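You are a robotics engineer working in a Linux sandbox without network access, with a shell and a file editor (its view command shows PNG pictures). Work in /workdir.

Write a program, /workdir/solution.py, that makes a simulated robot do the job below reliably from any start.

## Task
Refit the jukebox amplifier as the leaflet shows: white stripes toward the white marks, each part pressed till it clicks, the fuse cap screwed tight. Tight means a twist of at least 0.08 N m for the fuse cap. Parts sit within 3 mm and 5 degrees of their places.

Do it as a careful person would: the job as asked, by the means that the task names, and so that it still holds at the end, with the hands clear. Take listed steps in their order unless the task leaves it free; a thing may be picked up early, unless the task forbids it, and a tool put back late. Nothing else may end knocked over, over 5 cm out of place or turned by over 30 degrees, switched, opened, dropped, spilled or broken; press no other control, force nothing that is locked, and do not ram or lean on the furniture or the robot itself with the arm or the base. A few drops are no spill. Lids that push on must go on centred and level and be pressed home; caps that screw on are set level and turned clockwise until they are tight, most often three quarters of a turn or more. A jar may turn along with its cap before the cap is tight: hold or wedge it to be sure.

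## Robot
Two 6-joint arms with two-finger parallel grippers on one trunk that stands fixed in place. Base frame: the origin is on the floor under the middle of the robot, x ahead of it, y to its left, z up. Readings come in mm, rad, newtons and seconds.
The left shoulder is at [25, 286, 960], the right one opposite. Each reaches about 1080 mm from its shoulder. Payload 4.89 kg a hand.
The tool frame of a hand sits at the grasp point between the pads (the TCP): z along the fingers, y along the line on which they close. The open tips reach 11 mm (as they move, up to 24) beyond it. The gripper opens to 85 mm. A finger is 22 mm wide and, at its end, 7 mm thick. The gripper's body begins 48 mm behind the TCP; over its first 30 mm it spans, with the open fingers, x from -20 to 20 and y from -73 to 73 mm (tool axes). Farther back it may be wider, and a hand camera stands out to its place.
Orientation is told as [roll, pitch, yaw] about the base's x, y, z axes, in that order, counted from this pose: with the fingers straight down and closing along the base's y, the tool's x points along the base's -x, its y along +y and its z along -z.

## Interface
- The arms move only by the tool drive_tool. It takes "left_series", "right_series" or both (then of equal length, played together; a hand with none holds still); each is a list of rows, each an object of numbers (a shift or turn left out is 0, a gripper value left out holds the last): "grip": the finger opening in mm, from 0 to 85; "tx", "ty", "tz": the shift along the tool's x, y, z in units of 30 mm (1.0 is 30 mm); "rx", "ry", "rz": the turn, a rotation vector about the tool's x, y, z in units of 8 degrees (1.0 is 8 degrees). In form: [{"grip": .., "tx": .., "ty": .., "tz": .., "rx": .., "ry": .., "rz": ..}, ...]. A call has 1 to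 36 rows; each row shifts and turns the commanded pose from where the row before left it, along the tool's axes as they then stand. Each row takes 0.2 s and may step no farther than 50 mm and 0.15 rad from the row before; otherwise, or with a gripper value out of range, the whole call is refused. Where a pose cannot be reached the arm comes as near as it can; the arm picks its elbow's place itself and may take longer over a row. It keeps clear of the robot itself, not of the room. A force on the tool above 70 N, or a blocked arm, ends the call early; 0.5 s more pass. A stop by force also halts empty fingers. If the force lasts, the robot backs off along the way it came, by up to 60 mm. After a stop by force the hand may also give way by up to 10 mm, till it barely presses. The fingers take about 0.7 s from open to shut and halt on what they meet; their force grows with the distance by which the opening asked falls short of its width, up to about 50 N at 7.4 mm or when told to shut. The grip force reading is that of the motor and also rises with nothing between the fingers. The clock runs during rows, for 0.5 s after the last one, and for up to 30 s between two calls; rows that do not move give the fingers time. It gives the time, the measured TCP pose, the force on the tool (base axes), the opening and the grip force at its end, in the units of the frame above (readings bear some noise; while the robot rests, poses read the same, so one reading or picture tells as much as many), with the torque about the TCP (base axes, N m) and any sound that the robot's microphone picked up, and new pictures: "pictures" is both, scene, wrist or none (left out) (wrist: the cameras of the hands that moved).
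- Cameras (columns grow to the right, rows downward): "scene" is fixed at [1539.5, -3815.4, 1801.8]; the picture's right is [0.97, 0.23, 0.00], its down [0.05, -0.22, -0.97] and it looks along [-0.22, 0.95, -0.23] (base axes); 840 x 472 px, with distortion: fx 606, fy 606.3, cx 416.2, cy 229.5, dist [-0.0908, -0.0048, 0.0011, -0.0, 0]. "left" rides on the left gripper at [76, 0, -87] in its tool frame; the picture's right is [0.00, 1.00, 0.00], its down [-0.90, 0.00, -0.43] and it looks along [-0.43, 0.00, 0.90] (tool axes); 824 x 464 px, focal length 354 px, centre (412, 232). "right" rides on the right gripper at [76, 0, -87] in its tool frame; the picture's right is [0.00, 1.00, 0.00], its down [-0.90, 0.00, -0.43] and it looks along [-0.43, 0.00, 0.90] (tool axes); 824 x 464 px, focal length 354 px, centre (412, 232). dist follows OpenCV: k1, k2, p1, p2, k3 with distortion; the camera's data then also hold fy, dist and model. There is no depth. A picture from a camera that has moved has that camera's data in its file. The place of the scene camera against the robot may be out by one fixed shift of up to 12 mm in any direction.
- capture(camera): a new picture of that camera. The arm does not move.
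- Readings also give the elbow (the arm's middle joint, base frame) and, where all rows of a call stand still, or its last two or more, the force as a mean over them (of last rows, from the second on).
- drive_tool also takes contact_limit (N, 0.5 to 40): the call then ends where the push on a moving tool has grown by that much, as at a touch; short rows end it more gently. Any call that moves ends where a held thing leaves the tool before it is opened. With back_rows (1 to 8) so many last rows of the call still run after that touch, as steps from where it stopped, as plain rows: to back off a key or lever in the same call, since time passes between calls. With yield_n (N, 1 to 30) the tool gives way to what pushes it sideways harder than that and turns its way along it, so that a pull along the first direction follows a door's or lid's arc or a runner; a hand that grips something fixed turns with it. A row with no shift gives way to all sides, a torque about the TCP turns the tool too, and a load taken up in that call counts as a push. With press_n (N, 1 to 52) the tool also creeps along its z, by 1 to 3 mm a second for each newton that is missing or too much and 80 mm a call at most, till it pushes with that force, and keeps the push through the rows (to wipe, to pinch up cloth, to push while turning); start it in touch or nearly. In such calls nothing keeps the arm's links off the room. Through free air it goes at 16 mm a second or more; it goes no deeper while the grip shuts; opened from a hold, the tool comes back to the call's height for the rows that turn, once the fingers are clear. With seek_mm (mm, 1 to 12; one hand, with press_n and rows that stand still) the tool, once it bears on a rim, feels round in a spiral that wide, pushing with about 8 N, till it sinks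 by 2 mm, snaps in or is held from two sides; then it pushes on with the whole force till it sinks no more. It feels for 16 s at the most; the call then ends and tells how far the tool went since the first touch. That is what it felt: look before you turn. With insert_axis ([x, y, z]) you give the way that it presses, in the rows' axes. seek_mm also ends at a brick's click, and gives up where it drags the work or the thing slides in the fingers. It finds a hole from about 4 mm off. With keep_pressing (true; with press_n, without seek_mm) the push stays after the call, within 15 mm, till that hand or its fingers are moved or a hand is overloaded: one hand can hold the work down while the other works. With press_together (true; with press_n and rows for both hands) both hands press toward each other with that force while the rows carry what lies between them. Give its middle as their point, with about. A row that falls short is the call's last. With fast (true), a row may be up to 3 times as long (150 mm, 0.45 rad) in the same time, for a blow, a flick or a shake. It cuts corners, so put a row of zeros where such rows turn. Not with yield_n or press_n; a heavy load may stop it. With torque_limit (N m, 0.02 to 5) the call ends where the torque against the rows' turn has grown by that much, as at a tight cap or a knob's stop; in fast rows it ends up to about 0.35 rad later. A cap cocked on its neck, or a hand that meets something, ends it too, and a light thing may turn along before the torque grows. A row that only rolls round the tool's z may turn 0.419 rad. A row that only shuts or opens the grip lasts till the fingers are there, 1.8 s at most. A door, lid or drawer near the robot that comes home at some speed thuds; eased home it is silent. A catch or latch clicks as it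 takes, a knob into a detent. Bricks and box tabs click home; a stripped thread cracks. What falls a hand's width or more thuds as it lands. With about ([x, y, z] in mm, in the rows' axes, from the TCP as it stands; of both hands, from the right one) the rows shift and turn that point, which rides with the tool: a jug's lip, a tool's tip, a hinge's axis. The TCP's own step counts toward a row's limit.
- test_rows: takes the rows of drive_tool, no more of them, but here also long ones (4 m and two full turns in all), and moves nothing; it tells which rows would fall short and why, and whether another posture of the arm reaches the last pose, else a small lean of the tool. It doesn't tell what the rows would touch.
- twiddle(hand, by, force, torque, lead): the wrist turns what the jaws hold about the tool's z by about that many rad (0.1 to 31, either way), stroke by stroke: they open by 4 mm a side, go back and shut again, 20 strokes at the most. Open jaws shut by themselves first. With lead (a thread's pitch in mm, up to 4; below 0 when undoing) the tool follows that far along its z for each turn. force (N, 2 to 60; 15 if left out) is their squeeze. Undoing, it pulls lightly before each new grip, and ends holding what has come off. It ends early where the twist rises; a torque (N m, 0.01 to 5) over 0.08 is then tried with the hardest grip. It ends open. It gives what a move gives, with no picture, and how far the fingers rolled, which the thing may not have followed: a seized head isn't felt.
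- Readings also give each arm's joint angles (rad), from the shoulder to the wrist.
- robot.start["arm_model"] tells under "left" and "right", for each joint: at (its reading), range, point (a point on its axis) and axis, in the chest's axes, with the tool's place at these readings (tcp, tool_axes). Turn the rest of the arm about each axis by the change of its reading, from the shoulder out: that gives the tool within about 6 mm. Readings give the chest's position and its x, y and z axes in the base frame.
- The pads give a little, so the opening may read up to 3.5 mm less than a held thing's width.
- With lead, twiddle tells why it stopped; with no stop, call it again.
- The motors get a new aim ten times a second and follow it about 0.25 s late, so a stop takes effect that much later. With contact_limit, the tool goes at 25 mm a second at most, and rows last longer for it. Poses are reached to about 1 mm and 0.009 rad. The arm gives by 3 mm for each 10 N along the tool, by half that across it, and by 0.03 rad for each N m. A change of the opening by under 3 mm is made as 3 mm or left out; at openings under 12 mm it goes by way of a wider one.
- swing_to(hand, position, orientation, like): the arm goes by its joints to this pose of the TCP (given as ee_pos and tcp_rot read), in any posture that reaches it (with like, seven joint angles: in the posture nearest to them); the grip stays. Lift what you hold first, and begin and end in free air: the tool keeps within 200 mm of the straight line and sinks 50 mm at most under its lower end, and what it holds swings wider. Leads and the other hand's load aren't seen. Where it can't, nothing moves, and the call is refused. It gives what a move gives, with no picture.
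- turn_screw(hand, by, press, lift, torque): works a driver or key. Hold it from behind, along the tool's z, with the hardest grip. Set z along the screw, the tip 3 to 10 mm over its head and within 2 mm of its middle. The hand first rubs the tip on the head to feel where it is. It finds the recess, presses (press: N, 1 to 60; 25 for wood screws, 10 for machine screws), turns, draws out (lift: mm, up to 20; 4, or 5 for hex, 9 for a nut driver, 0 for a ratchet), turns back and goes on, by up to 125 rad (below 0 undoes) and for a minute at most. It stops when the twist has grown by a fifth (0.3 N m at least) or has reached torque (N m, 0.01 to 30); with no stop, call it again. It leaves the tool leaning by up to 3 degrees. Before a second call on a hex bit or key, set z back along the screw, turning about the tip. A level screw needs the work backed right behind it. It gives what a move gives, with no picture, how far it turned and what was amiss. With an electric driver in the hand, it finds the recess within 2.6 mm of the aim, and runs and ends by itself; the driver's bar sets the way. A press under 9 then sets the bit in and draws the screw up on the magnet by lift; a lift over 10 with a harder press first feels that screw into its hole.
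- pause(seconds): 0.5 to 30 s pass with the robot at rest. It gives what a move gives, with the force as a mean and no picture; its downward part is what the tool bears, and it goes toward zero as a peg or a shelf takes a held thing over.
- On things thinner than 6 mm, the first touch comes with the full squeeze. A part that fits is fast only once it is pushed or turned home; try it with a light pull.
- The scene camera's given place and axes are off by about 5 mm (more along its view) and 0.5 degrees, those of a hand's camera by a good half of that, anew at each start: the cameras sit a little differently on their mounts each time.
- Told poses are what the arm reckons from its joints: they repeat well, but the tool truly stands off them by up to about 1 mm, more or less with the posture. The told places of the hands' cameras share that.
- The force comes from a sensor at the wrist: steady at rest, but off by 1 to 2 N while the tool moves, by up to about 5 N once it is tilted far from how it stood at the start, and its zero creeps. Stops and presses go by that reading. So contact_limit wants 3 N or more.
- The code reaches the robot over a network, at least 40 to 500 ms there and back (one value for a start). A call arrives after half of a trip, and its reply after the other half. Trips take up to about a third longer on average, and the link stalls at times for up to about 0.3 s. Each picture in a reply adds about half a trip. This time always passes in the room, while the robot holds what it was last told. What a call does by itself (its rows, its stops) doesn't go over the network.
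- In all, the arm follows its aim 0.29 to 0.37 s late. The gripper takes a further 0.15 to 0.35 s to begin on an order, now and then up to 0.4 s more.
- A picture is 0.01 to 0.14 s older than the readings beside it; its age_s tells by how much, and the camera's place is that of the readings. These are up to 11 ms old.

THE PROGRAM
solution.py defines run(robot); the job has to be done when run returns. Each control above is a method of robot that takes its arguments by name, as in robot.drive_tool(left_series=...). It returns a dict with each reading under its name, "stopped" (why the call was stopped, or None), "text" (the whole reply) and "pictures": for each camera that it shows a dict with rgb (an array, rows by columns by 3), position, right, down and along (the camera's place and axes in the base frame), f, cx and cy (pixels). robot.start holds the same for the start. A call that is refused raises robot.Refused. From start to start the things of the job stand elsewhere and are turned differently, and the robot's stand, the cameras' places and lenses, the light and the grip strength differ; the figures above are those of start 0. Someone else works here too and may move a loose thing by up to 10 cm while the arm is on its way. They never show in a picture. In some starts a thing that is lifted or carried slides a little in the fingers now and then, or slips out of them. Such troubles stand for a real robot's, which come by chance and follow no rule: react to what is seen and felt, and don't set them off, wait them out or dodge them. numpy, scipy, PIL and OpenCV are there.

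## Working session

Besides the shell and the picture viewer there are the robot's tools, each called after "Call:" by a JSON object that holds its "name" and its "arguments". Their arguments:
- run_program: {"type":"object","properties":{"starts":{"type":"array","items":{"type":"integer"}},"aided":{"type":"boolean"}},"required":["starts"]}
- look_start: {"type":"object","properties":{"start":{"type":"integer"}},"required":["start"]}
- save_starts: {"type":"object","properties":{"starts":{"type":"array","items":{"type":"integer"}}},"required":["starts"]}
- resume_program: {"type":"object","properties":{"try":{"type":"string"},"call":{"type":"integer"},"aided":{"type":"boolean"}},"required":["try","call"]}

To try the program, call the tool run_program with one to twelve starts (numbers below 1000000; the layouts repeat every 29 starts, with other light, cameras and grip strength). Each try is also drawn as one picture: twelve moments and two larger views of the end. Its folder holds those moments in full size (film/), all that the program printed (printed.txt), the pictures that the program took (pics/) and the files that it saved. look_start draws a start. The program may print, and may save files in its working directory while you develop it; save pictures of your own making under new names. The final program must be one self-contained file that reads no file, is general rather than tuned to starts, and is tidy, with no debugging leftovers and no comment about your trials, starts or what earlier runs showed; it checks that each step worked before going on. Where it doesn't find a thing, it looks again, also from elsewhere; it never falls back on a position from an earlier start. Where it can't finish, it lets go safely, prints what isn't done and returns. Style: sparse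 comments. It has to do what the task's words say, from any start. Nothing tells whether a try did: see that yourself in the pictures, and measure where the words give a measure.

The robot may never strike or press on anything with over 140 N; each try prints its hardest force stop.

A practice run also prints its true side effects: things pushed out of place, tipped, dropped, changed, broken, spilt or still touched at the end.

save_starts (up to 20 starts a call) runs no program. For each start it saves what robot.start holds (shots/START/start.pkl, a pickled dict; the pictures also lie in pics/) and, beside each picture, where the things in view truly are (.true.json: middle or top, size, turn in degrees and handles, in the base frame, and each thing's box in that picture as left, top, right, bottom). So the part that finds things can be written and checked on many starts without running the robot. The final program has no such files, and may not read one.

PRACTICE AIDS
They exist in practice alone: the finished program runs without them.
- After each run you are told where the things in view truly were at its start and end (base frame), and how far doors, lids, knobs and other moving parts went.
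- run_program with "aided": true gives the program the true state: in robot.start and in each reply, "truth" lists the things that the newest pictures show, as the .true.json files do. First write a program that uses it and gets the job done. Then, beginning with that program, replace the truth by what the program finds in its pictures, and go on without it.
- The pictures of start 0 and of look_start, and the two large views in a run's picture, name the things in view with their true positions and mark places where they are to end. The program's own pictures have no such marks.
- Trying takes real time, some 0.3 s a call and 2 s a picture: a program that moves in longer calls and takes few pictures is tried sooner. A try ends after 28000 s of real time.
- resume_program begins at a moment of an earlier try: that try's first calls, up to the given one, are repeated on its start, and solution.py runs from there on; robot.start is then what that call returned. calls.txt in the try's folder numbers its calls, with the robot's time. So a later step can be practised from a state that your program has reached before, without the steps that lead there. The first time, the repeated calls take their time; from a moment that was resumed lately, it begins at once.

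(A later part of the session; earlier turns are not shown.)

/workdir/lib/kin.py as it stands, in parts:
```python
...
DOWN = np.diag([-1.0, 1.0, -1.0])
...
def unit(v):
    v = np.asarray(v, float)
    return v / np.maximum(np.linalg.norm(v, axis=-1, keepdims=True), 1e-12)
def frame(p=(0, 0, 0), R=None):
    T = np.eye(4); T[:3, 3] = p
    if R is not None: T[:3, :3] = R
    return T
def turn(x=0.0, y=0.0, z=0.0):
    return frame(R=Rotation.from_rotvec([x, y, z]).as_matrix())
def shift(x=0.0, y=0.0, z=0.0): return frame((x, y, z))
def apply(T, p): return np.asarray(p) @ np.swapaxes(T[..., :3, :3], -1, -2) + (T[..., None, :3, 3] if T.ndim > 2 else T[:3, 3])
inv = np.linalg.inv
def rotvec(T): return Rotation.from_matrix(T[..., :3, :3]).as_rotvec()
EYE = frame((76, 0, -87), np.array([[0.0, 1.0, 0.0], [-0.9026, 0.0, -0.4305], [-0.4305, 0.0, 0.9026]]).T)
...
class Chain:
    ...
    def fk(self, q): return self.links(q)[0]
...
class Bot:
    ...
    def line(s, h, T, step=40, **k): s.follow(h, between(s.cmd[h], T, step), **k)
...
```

```bash
cd /workdir; ls runs/007*; cat runs/007*/printed.txt | head -60 | cut -c1-150
```

```text
calls.txt
film
film.png
log.pkl
pics
printed.txt
solution.py
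right err [ 0.4 -0.1  0.1] [-0.002 -0.002 -0.   ] 2.3
left err [-0.2  0.2  0.6] [ 0.     0.004 -0.001] 4.6
[-0.00059807 -0.00045672 -0.00111615 -0.00148478  0.00053446 -0.00073006]
left err [-0.2 -0.1  0.1] [0.002 0.    0.002] 7.4
[-0.00068583 -0.00021724 -0.00059113 -0.00201075  0.0004069   0.00151359]
left err [ 0.1 -0.1 -0.1] [-0.001 -0.002 -0.002] 11.6
[ 0.00033239 -0.00164143  0.00104156  0.00190921 -0.00119216 -0.00098474]
left err [-0.4 -0.1  0.2] [0.003 0.001 0.004] 17.1
[ 3.60526889e-04 -6.00082135e-04  1.18577257e-03  1.28471199e-03
 -3.25614669e-05 -2.36297286e-04]
left err [ 0.3 -0.2  0.6] [ 0.001 -0.002 -0.002] 20.1
[-0.00013466  0.0013203  -0.00151461  0.00011721  0.00055385  0.00096278]
left err [ 0.2 -0.5  0.5] [-0.002  0.001  0.001] 28.3
[ 8.43619224e-04  3.10533242e-04  2.80100219e-04 -1.16561459e-04
 -6.80515169e-05  1.65627007e-04]
left err [ 0.5 -0.4  0.3] [-0.001 -0.     0.003] 32.4
[-0.00089573  0.00024935  0.00040817 -0.00029378 -0.00131015  0.00065764]
left err [-0.3  0.5  0.8] [-0.     0.001  0.   ] 38.6
[ 5.26690448e-05  5.49428838e-04  2.50252089e-04 -1.42124583e-03
  8.20569988e-04  1.47352027e-03]
left err [-0.3 -0.1  0.6] [-0.004 -0.004  0.001] 41.6
[-8.44160544e-04 -4.68480541e-05  5.80277569e-04 -6.65482066e-04
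  1.76488528e-03 -7.53972093e-05]
still (array([-0.2, -0.1,  0.5]), array([-0.004, -0.004,  0.001]))
still (array([-0.2, -0.1,  0.5]), array([-0.004, -0.004,  0.001]))
still (array([-0.2, -0.1,  0.5]), array([-0.004, -0.004,  0.001]))
left err [0.  0.5 1. ] [0.004 0.    0.003] 50.4
skip right 45
right err [ 0.2 -0.3  0.3] [-0.  0.  0.] 55.9
[-0.0012164  -0.00054706 -0.00060818 -0.00030468  0.00121797 -0.00036858]
right err [ 0.7 -0.  -0.5] [-0.001 -0.001 -0.002] 60.1
[-0.00046191 -0.0015672   0.00258178  0.0022422  -0.00092275  0.00043322]
right err [-0.5 -0.4  0.1] [ 0.001 -0.005  0.001] 65.7
[-0.00055202  0.00060945 -0.00065996 -0.0016706  -0.00068636 -0.0003178 ]
right err [-0.5 -0.3  0.2] [ 0.001 -0.003  0.002] 68.6
[-0.00029729 -0.00058181 -0.00162963 -0.0006193  -0.00071596 -0.00075831]
right err [-0.2  0.1  0.3] [-0.    -0.002 -0.001] 76.8
[ 4.60210774e-04 -1.75591078e-04 -4.73552856e-05 -3.92488903e-04
  2.31824477e-04  1.95889812e-04]
right err [ 1.1 -0.2 -0.1] [0.    0.004 0.001] 81.0
[-9.16912935e-05 -7.41535902e-04  1.36778546e-03  1.72957098e-03
  7.37046766e-04  6.05278900e-04]
skip right -150
right err [-0.7 -0.2 -0.4] [-0.001 -0.002 -0.   ] 85.7
[ 7.79639659e-04 -7.00405076e-04 -1.59595451e-04  2.89688764e-05
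 -2.98421004e-04  1.63673783e-03]
right err [ 1.3  0.  -0.2] [ 0.    -0.004  0.007] 89.7
left err [0.1 0.2 0.7] [-0.002 -0.002 -0.003] 93.6
right err [-0.7  1.1  0.2] [0.004 0.004 0.001] 96.9
85.2
40.4
clock: 103.2
left_ee_pos: [479.8, 60.6, 999.2]
left_tcp_rot: [0.002, 0.002, 1.574]
left_force: [0.0, 0.1, -0.4]
left_mean force: [-0.07, 0.0, -0.25]
left_torque: [0.0, 0.0, -0.01]
left_width: 0.0
left_grasp_force: 35.8
left_joint angles: [0.463, 0.164, 0.0, 1.766, 1.929, 1.569, 2.037]
```

```bash
cd /workdir; fs=$(ls runs/007_start0/pics/*.png | tail -n 8); echo $fs; python3 - $fs <<'E'
import sys,cv2,numpy as np
fs=sys.argv[1:]
ims=[cv2.imread(f) for f in fs]
ims=[(255*(i/255.)**0.55).astype(np.uint8) for i in ims]
ims=[ims[i] for i in (0,2,4,6,3,5)]
cv2.imwrite('view/m.png',np.vstack([np.hstack(ims[i:i+2]) for i in range(0,6,2)]))
E
```

```text
runs/007_start0/pics/053_right.png runs/007_start0/pics/054_left.png runs/007_start0/pics/057_right.png runs/007_start0/pics/058_left.png runs/007_start0/pics/060_right.png runs/007_start0/pics/061_left.png runs/007_start0/pics/066_right.png runs/007_start0/pics/067_left.png
```

View /workdir/view/m.png

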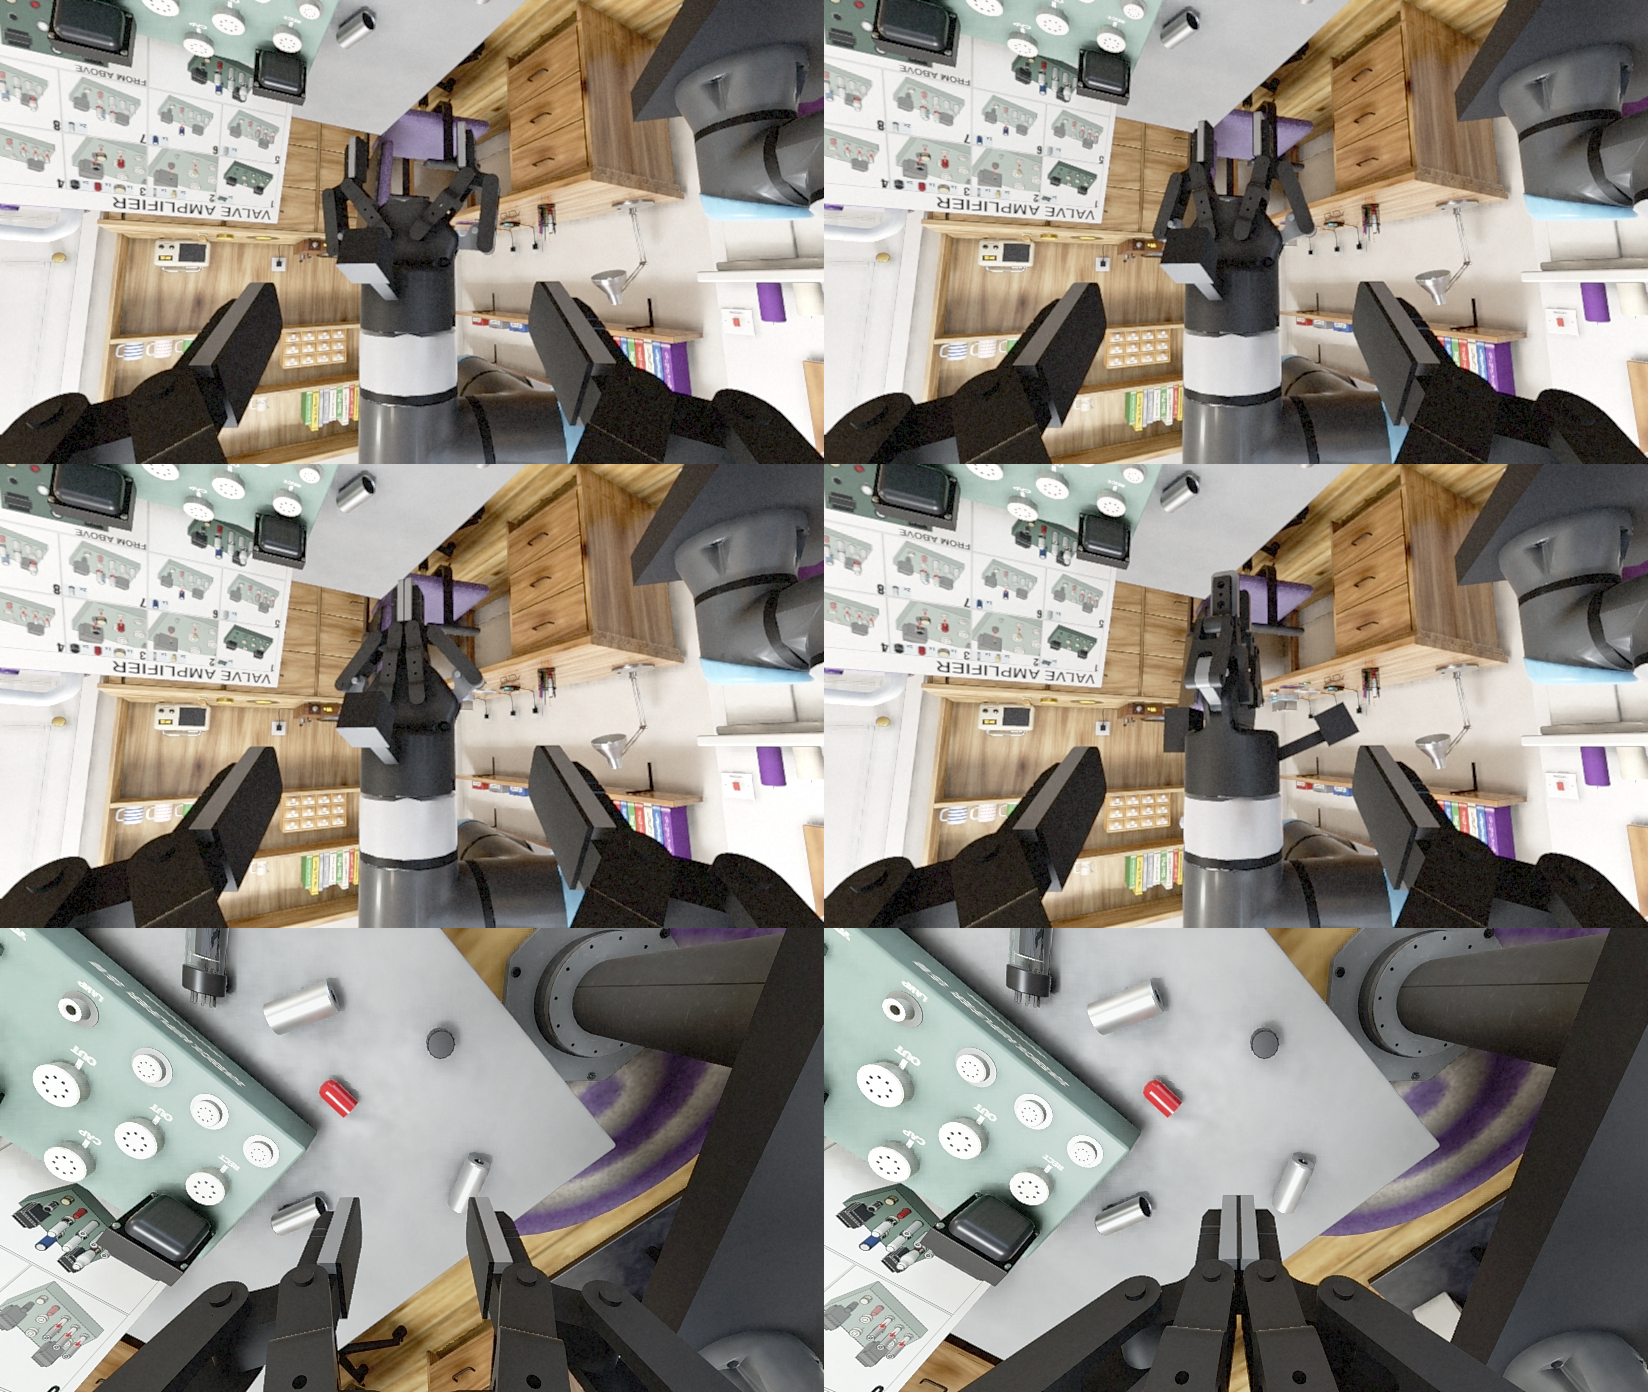

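View /workdir/runs/007_start0/film.png

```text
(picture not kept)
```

```bash
cd /workdir; cat > t1.py <<'E'
import sys; sys.path.insert(0,'lib')
from kin import *
import pickle
from scipy.optimize import least_squares
log=pickle.load(open('runs/007_start0/log.pkl','rb'))
def camT(p): return frame(p['position'],np.column_stack([p['right'],p['down'],p['along']]))
def proj(T,P,f=353.5,k=0):
    c=apply(inv(T),P); xy=c[...,:2]/c[...,2:]; xy=xy*(1+k*(xy**2).sum(-1,keepdims=True)); return xy*f+[411.5,231.5]
def samp(im,uv): return cv2.remap(im,uv[...,0].astype(np.float32),uv[...,1].astype(np.float32),cv2.INTER_LINEAR)
def tool(st,h): return frame(st[h+'_ee_pos'],Rotation.from_euler('xyz',st[h+'_tcp_rot']).as_matrix()@DOWN)
for h,st,p in log[:3]+log[9:12]:
    E=inv(tool(st,h))@camT(p); print(h,np.round(E[:3,3],2),np.round(rotvec(inv(EYE)@E),4))
S=np.array([[-107,0,13],[-35,0,13],[37,0,13],[0,66,13],[-120,-64,10],[-65,-64,10],[-10,-64,10]],float)
C=frame((752,80,772))@turn(z=np.radians(-45))
def ring(n,R,r,D,res):
    g=np.arange(-D,D+1e-6,res); X,Y=np.meshgrid(g,g); t=np.ones_like(X)
    for k in range(8 if n==8 else 9):
        a=(k+.5)*np.pi/4 if n==8 else (k+1)*np.pi/5-np.pi/2
        t=np.minimum(t,np.clip((np.hypot(X-R*np.cos(a),Y-R*np.sin(a))-r)/0.5+.5,0,1))
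    return t.astype(np.float32)
mounts={'left':np.zeros(6),'right':np.zeros(6)}
def mt(m): return frame(m[:3])@turn(*m[3:6])
views=log[:16]; f=353.5;k=0
for it in range(3):
    obs=[];tiles=[]
    for h,st,p in views:
        T=camT(p)@mt(mounts[h]); g=cv2.cvtColor(p['rgb'],cv2.COLOR_RGB2GRAY); row=[]
        for i,s in enumerate(S):
            res=.25; D=20; gg=np.arange(-D,D+1e-6,res); X,Y=np.meshgrid(gg,gg)
            im=samp(g,proj(T,apply(C,np.stack([X+s[0],Y+s[1],0*X+s[2]],-1)),f,k)).astype(np.float32)
            t=ring(8,8.7,1.3,11.5,res) if i<4 else ring(9,5.9,.8,7.5,res)
            m=cv2.matchTemplate(im,t,cv2.TM_CCOEFF_NORMED); _,v,_,(x,y)=cv2.minMaxLoc(m)
            if 0<x<len(m)-1 and 0<y<len(m)-1 and v>.5:
                dx=(m[y,x-1]-m[y,x+1])/(2*(m[y,x-1]+m[y,x+1]-2*v)); dy=(m[y-1,x]-m[y+1,x])/(2*(m[y-1,x]+m[y+1,x]-2*v))
                o=(np.array([x+dx,y+dy])-(len(m)-1)/2)*res
                obs.append((h,camT(p),i,proj(T,apply(C,s+[*o,0]),f,k),v))
            row.append(im)
        tiles.append(np.hstack(row))
    def un(x):
        return x[:21].reshape(7,3),{'left':x[21:27],'right':x[27:33]},x[33],x[34]
    def res_(x):
        s,m,f,k=un(x)
        return np.concatenate([proj(T@mt(m[h]),apply(C,s[i]),f,k)-uv for h,T,i,uv,v in obs]+[[(f-353.5)*FW,k*1000*FW]])
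    FW=10
    r=least_squares(res_,np.r_[S.ravel(),mounts['left'],mounts['right'],f,k],loss='soft_l1',f_scale=.7,x_scale='jac')
    S,mounts,f,k=un(r.x); print(len(obs),np.median([o[4] for o in obs]),np.std(r.fun),np.median(np.abs(r.fun)))
print(np.round(S,2),mounts,f,k)
FW=0.001; r=least_squares(res_,r.x,loss='soft_l1',f_scale=.7,x_scale='jac'); print(np.round(r.x,3),np.std(r.fun))
print(np.round(r.fun[:-2].reshape(-1,2)[:40].T,1))
pickle.dump((S,mounts),open('cal0.pkl','wb'))
# gripper views
out=[]
for (h,st,p),ax in zip([log[i] for i in (16,18,20,22)],'yyyx'):
    T=camT(p)@mt(mounts[h]); L=tool(st,'left')
    a,z=np.meshgrid(np.arange(-110,110,.5),np.arange(-170,40,.5))
    P=np.stack([0*a,a,z] if ax=='y' else [a,0*a,z],-1)
    im=(255*(samp(p['rgb'],proj(T,apply(L,P)))/255.)**.55).astype(np.uint8)[...,::-1].copy()
    for v in range(-100,101,20): cv2.line(im,(int((v+110)*2),0),(int((v+110)*2),420),(0,255,0) if v else (0,0,255),1)
    for v in range(-160,41,20): cv2.line(im,(0,int((v+170)*2)),(440,int((v+170)*2)),(0,255,0) if v else (0,0,255),1)
    out.append(im)
cv2.imwrite('view/m.png',np.vstack([np.hstack(out),cv2.cvtColor(cv2.resize(np.vstack(tiles[:1]),(1760,251)).astype(np.uint8),cv2.COLOR_GRAY2BGR)]))
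E
python3 t1.py
```

```text
left [ 76.74   0.66 -86.13] [-0.0053 -0.0009  0.001 ]
left [ 76.55   0.29 -86.56] [-0.0006  0.0008  0.0002]
left [ 75.35   0.43 -86.15] [ 0.0016 -0.0013  0.0005]
right [ 76.99  -0.5  -86.92] [-0.0012  0.0012  0.0001]
right [ 76.92   1.41 -86.21] [-0.0006 -0.0016  0.0012]
right [ 76.16  -0.93 -87.22] [ 0.0008  0.0003 -0.0001]
59 0.8800279498100281 0.42813908039363174 0.30459826831824444
64 0.8531312942504883 0.4237842398382691 0.3126025590232473
64 0.840623289346695 0.42466320546639774 0.3166752041424843
[[-1.113000e+02  2.800000e-01  2.448000e+01]
 [-3.733000e+01 -1.000000e-01  2.457000e+01]
 [ 3.654000e+01 -4.300000e-01  2.471000e+01]
 [-5.000000e-02  7.138000e+01  2.499000e+01]
 [-6.890760e+03 -2.353130e+03  8.976850e+03]
 [-8.949350e+03 -1.123030e+04  1.172138e+04]
 [ 4.117930e+03  1.188774e+04  2.115167e+04]] {'left': array([-7.96215837e-01, -4.80845675e-01, -1.70464441e+01, -3.55889394e-03,
       -4.15134131e-04,  4.28216239e-03]), 'right': array([ 4.77453577e+00,  1.35271514e+00, -1.32030031e+01, -6.98897188e-03,
       -6.49437865e-03,  1.03319122e-02])} 353.4990215723629 6.017696343208472e-08
[-1.1592700e+02  5.1500000e-01  2.5570000e+01 -3.9890000e+01
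  2.3000000e-02  2.5467000e+01  3.9109000e+01 -5.2700000e-01
  2.5551000e+01  1.3100000e-01  7.5725000e+01  2.6024000e+01
 -9.7402400e+02 -6.0144200e+03  6.3177643e+04 -1.5874771e+04
  2.0217162e+04  3.2752968e+04  3.0039418e+04 -3.1689293e+04
  1.7724775e+04 -6.4800000e-01  5.4900000e-01 -2.9390000e+01
  0.0000000e+00 -1.0000000e-03  7.0000000e-03  5.6960000e+00
  3.4220000e+00 -2.5658000e+01  0.0000000e+00 -9.0000000e-03
  1.2000000e-02  3.4388700e+02  1.5800000e-01] 0.4025897154637249
[[ 0.3  0.  -0.1 -0.2  0.2 -0.  -0.1 -0.4  0.1  0.5  0.6  0.6  0.  -0.3
  -0.5 -0.3 -0.3 -0.1  0.3  0.3  0.1  0.2  0.5  0.2  0.1  0.1 -0.2 -0.2
  -0.4 -0.1  0.3  0.1 -0.  -0.2 -0.4 -0.2 -0.4 -0.1  0.7  0.3]
 [-0.4 -0.5 -0.7 -0.1 -0.2 -0.2 -0.3 -0.  -0.7 -0.6 -0.7 -0.4  0.3  0.3
   0.3  0.7  0.2  0.1  0.4 -0.   0.5  0.1 -0.2 -0.2 -0.  -0.4 -0.4 -0.1
   0.4  0.5  0.6  0.4  0.1  0.3  0.3  0.5  0.1  0.5  0.2  0.1]]
```

View /workdir/view/m.png

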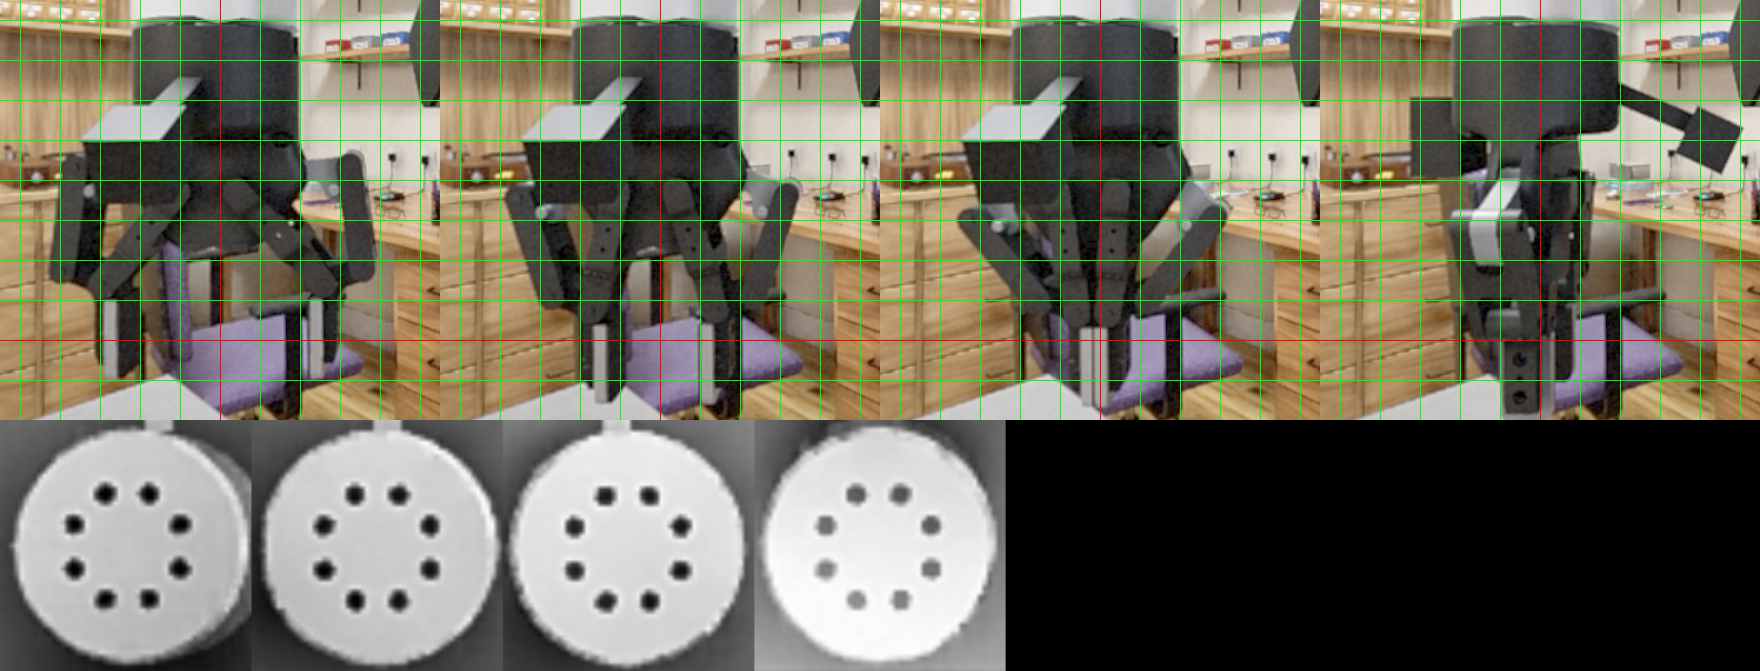

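```bash
cd /workdir; cat > dv.py <<'E'
import sys; sys.path.insert(0,'lib')
from kin import *
import pickle, json, glob
from scipy.optimize import least_squares
def camT(p):
    R=np.column_stack([p['right'],p['down'],p['along']]); u,_,v=np.linalg.svd(R); return frame(p['position'],u@v)
def proj(T,P,f=353.5,k=0):
    c=apply(inv(T),P); xy=c[...,:2]/c[...,2:]; xy=xy*(1+k*(xy**2).sum(-1,keepdims=True)); return xy*f+[411.5,231.5]
def samp(im,uv): return cv2.remap(im,uv[...,0].astype(np.float32),uv[...,1].astype(np.float32),cv2.INTER_LINEAR)
def tool(st,h): return frame(st[h+'_ee_pos'],Rotation.from_euler('xyz',st[h+'_tcp_rot']).as_matrix()@DOWN)
def mt(m): return frame(m[:3])@turn(*m[3:6])
def load(f):
    p=json.load(open(f[:-4]+'.json')); p['rgb']=cv2.imread(f)[...,::-1].copy(); return p
E
cat > t1.py <<'E'
from dv import *
log=pickle.load(open('runs/007_start0/log.pkl','rb'))
S=np.array([[-108,0,13],[-36,0,13],[36,0,13],[0,69,13],[-120,-64,10],[-65,-64,10],[-10,-64,10]],float)
C=frame((752,80,772))@turn(z=np.radians(-45))
def ring(n,R,r,D,res):
    g=np.arange(-D,D+1e-6,res); X,Y=np.meshgrid(g,g); t=np.ones_like(X)
    for k in range(n):
        a=(k+.5)*np.pi/4 if n==8 else (k)*np.pi*2/9+A9
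        t=np.minimum(t,np.clip((np.hypot(X-R*np.cos(a),Y-R*np.sin(a))-r)/0.5+.5,0,1))
    return t.astype(np.float32)
A9=np.pi/9
mounts={'left':np.zeros(6),'right':np.zeros(6)}
views=[('left',None,load(f'runs/005_start0/pics/{i:03d}_left.png')) for i in (9,5,14,19,24,28,33,38)]+log[:16]; f=353.5;k=0
for it in range(3):
    obs=[];tiles=[]
    for n,(h,st,p) in enumerate(views):
        T=camT(p)@mt(mounts[h]); g=cv2.cvtColor(p['rgb'],cv2.COLOR_RGB2GRAY); row=[]
        for i,s in enumerate(S):
            res=.25; D=20; gg=np.arange(-D,D+1e-6,res); X,Y=np.meshgrid(gg,gg)
            im=samp(g,proj(T,apply(C,np.stack([X+s[0],Y+s[1],0*X+s[2]],-1)),f,k)).astype(np.float32)
            t=ring(8,8.75,1.4,11.5,res) if i<4 else ring(9,5.9,.8,7.5,res)
            m=cv2.matchTemplate(im,t,cv2.TM_CCOEFF_NORMED); _,v,_,(x,y)=cv2.minMaxLoc(m)
            if 0<x<len(m)-1 and 0<y<len(m)-1 and v>.65:
                dx=(m[y,x-1]-m[y,x+1])/(2*(m[y,x-1]+m[y,x+1]-2*v)); dy=(m[y-1,x]-m[y+1,x])/(2*(m[y-1,x]+m[y+1,x]-2*v))
                o=(np.array([x+dx,y+dy])-(len(m)-1)/2)*res
                obs.append((h,n,i,proj(T,apply(C,s+[*o,0]),f,k),v))
            row.append(im)
        tiles.append(np.hstack(row))
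    def un(x):
        return x[:21].reshape(7,3),{'left':x[21:27],'right':x[27:33]},x[33],x[34]
    poses=[camT(v[2]) for v in views]
    def res_(x):
        s,m,f,k=un(x)
        return np.concatenate([proj(poses[n]@mt(m[h]),apply(C,s[i]),f,k)-uv for h,n,i,uv,v in obs]+[[(f-353.5)*FW,k*1000*FW],(s-S).ravel()*.01])
    FW=10
    r=least_squares(res_,np.r_[S.ravel(),mounts['left'],mounts['right'],f,k],loss='soft_l1',f_scale=.7,x_scale='jac')
    S,mounts,f,k=un(r.x); print(len(obs),np.median([o[4] for o in obs]),np.std(r.fun),np.median(np.abs(r.fun)))
np.set_printoptions(suppress=True,precision=4,linewidth=150)
print(np.round(S,2),mounts,f,k)
pickle.dump((S,mounts),open('cal0.pkl','wb'))
FW=0.001; r=least_squares(res_,r.x,loss='soft_l1',f_scale=.7,x_scale='jac'); print(np.round(r.x,3),np.std(r.fun))
obs=[o for o in obs if o[1]>=8]; FW=10
ch={'left':Chain(1,(60,420,960)),'right':Chain(-1,(60,-420,960))}
for name,fn in dict(cam=lambda h,st,p:camT(p),tool=lambda h,st,p:tool(st,h)@EYE,joints=lambda h,st,p:ch[h].fk(np.delete(st[h+'_joint angles'],2))@EYE).items():
    poses=[fn(*v) if v[1] else None for v in views]
    r2=least_squares(res_,r.x,x_scale='jac'); print(name,np.std(r2.fun))
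cv2.imwrite('view/m.png',cv2.resize(np.vstack([tiles[0],tiles[4],tiles[8]]),None,fx=1.5,fy=1.5).astype(np.uint8))
E
python3 t1.py
```

```text
130 0.8892283141613007 0.4158003441949351 0.24414377788642128
141 0.9431712627410889 0.42066942416986736 0.2589627465857802
141 0.9421877861022949 0.420345409470656 0.2582235670950581
[[-105.42   -0.09   24.35]
 [ -35.41   -0.21   24.42]
 [  34.61   -0.23   24.4 ]
 [  -0.3    67.65   24.64]
 [-120.69  -64.08   20.13]
 [ -65.63  -64.16   20.25]
 [ -10.57  -64.25   20.22]] {'left': array([-0.974 , -0.7176, -3.4481, -0.0046,  0.0006,  0.0018]), 'right': array([ 2.6795,  1.9639,  1.3483, -0.0045,  0.0008,  0.0101])} 353.497756025828 3.8189001514561353e-07
[-105.454   -0.09    24.352  -35.427   -0.216   24.436   34.612   -0.24    24.424   -0.299   67.669   24.653 -120.724  -64.096   20.125  -65.643
  -64.18    20.255  -10.574  -64.263   20.215   -0.951   -0.733   -3.369   -0.005    0.       0.002    2.674    1.988    1.457   -0.004    0.001
    0.01   353.2      0.   ] 0.4199525634770144
cam 0.4048776219824141
tool 0.3071964260343984
joints 0.4978044594972454
```

View /workdir/view/m.png

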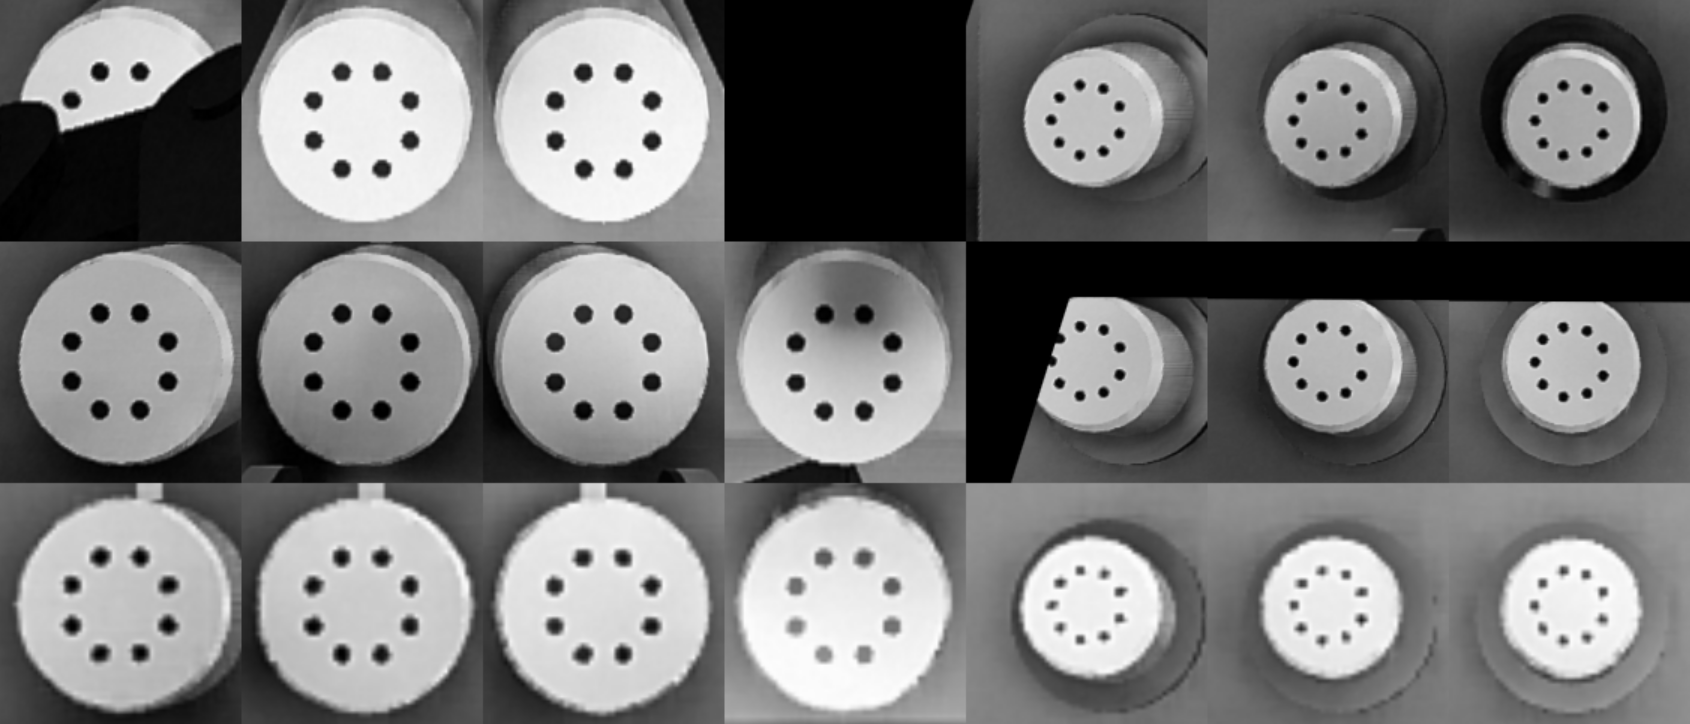

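```bash
cd /workdir; cat > t2.py <<'E'
from dv import *
S,mounts=pickle.load(open('cal0.pkl','rb'))
def side(f,c,hd,tilt,half,wid,sc=8):
    p=load(f'runs/005_start0/pics/{f}.png'); T=camT(p)@mt(mounts[f.split('_')[1]])
    hd,tilt=np.radians([hd,tilt]); a=np.array([np.cos(hd)*np.sin(tilt),np.sin(hd)*np.sin(tilt),np.cos(tilt)])
    b=unit(np.cross(a,T[:3,3]-c))
    s,t=np.meshgrid(np.arange(-half,half,1/sc),np.arange(-wid,wid,1/sc))
    uv=proj(T,np.array(c)+s[...,None]*a+t[...,None]*b)
    im=cv2.remap(p['rgb'],uv[...,0].astype('f4'),uv[...,1].astype('f4'),cv2.INTER_CUBIC)
    im=(255*(im/255.)**.7).astype(np.uint8)[...,::-1].copy(); g=im.copy()
    for v in range(-60,61,5):
        col=(0,0,255) if v==0 else (0,255,0) if v%10==0 else (255,255,0)
        cv2.line(g,(int((v+half)*sc),0),(int((v+half)*sc),2000),col,1); cv2.line(g,(0,int((v+wid)*sc)),(2000,int((v+wid)*sc)),col,1)
    im=cv2.addWeighted(im,.7,g,.3,0)
    cv2.putText(im,'%s %.0f'%(f,np.degrees(np.arccos(unit(T[:3,3]-c)@a))),(3,14),0,.5,(0,255,255),1)
    return im
r1=np.hstack([side('068_left',(682,-141,750),6,85,60,25),side('063_left',(651,-48,746),-107,91,50,25)])
r2=np.hstack([side('089_right',(896,-371,747),-18,90,45,20),side('053_left',(578,-3,744),-162,90,35,20),side('079_right',(763,-262,740.5),-97,90,30,20)])
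r3=np.hstack([side('053_left',(555,79,741),-46,90,22,16,10),side('074_right',(739,-211,735),103,90,16,16,10),side('048_left',(555,79,741),-46,90,22,16,10),side('074_right',(793,-194,750),0,0,28,16,10)])
cv2.imwrite('view/m.png',np.vstack([r1,r2,r3]))
E
python3 t2.py
```

```text
(no output)
```

View /workdir/view/m.png

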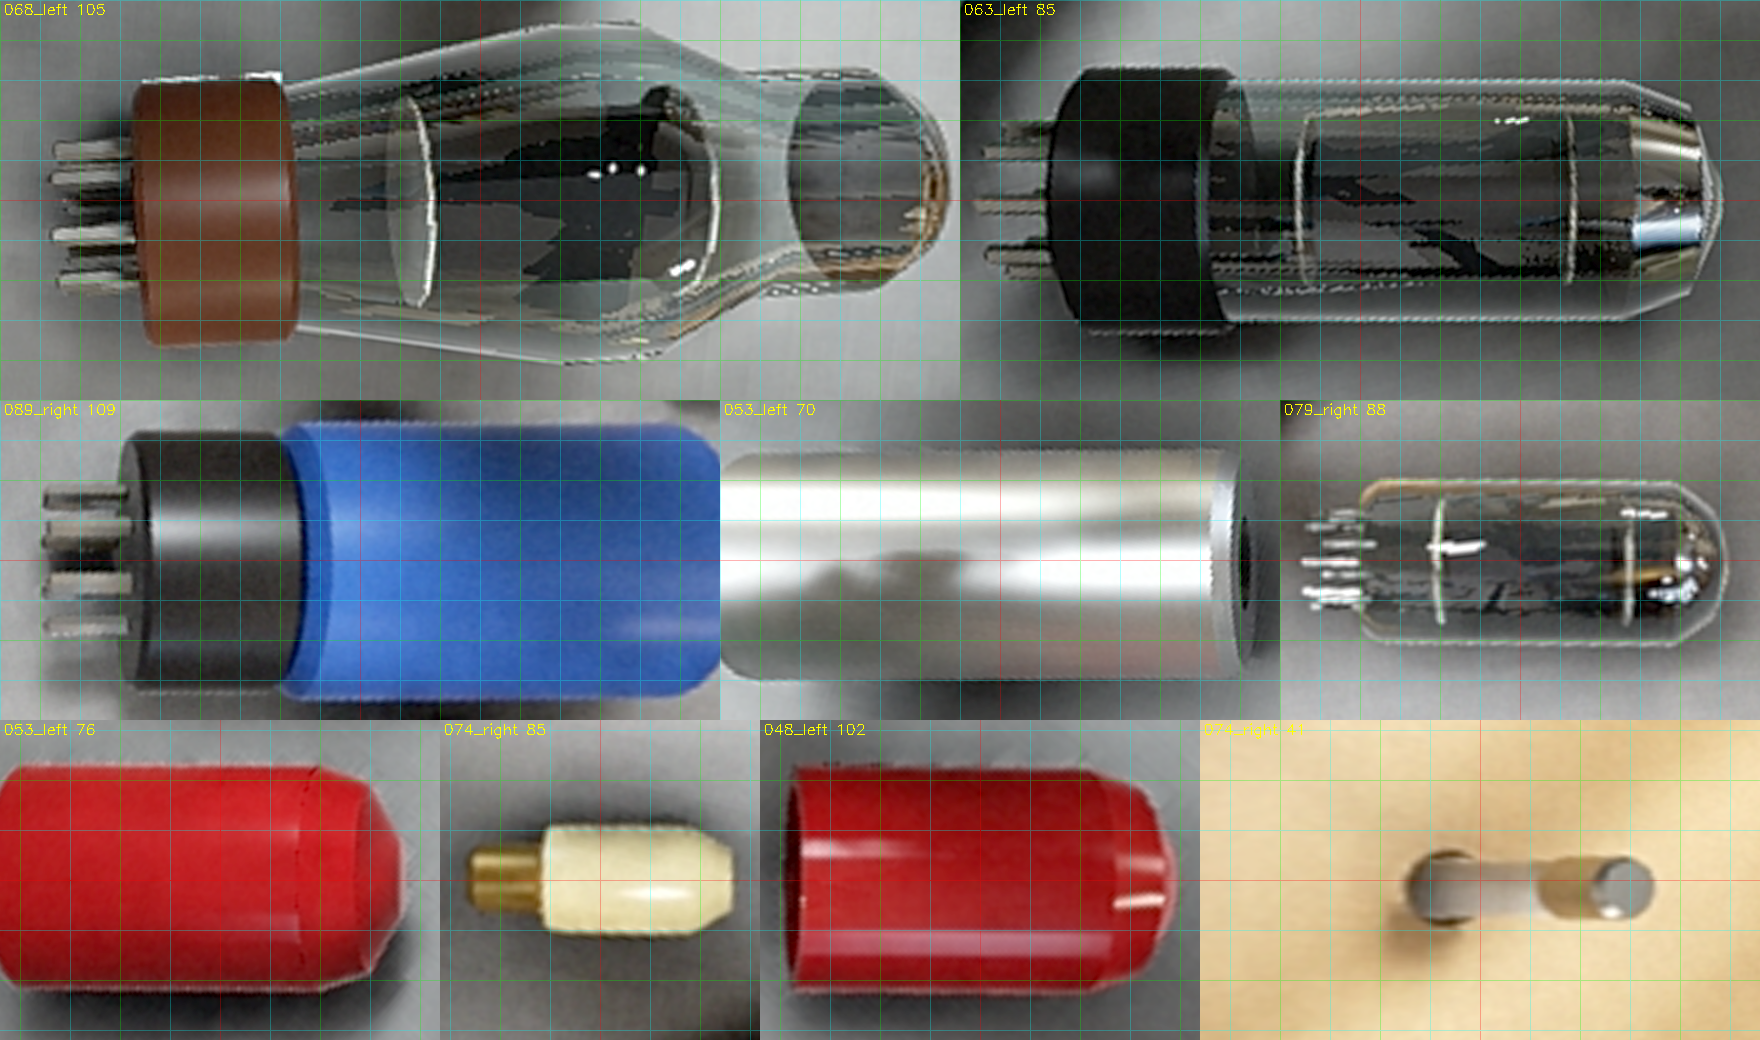

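```bash
cd /workdir; cat > t3.py <<'E'
from dv import *
S,mounts=pickle.load(open('cal0.pkl','rb'))
C=frame((751.75,80,772))@turn(z=np.radians(-45))
C=frame((752,80,0))@turn(z=np.radians(-45-0.06))@shift(-.45,-.2)
def patch(f,u,v,z,D,sc,gam=.6,step=5,F=C):
    p=load(f); T=camT(p)@mt(mounts[f[:-4].split('_')[-1]])
    s,t=np.meshgrid(np.arange(-D,D,1/sc),np.arange(-D,D,1/sc))
    uv=proj(T,apply(F,np.stack([s+u,t+v,0*s+z],-1)))
    im=cv2.remap(p['rgb'],uv[...,0].astype('f4'),uv[...,1].astype('f4'),cv2.INTER_CUBIC)
    im=(255*(im/255.)**gam).astype(np.uint8)[...,::-1].copy(); g=im.copy()
    for k in range(-200,201,step):
        col=(0,0,255) if k==0 else (0,255,0)
        cv2.line(g,(int((k+D)*sc),0),(int((k+D)*sc),2000),col,1); cv2.line(g,(0,int((k+D)*sc)),(2000,int((k+D)*sc)),col,1)
    im=cv2.addWeighted(im,.7,g,.3,0); c=apply(inv(F),T[:3,3])-[u,v,z]
    cv2.putText(im,'%.2f %.2f'%(c[0]/c[2],c[1]/c[2]),(3,14),0,.5,(0,255,255),1)
    return im
if __name__=='__main__':
  fs=[f'runs/005_start0/pics/{i:03d}_left.png' for i in (9,14,19,24,33,38)]
  rows=[np.hstack([patch(f,*t,20,7,g) for f in fs]) for t,g in [((52,-64,796),.8),((115,-64,802),.6),((112,-4,806),.4)]]
  fs=[f'runs/004_start0/pics/003_left.png',f'runs/005_start0/pics/028_left.png',f'runs/005_start0/pics/038_left.png']
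  rows.append(np.hstack([patch(f,u,65,844,70,4,.45,10) for f,u in zip(fs,(-100,-100,100))]))
  cv2.imwrite('view/m.png',np.vstack(rows))
E
python3 t3.py
```

```text
(no output)
```

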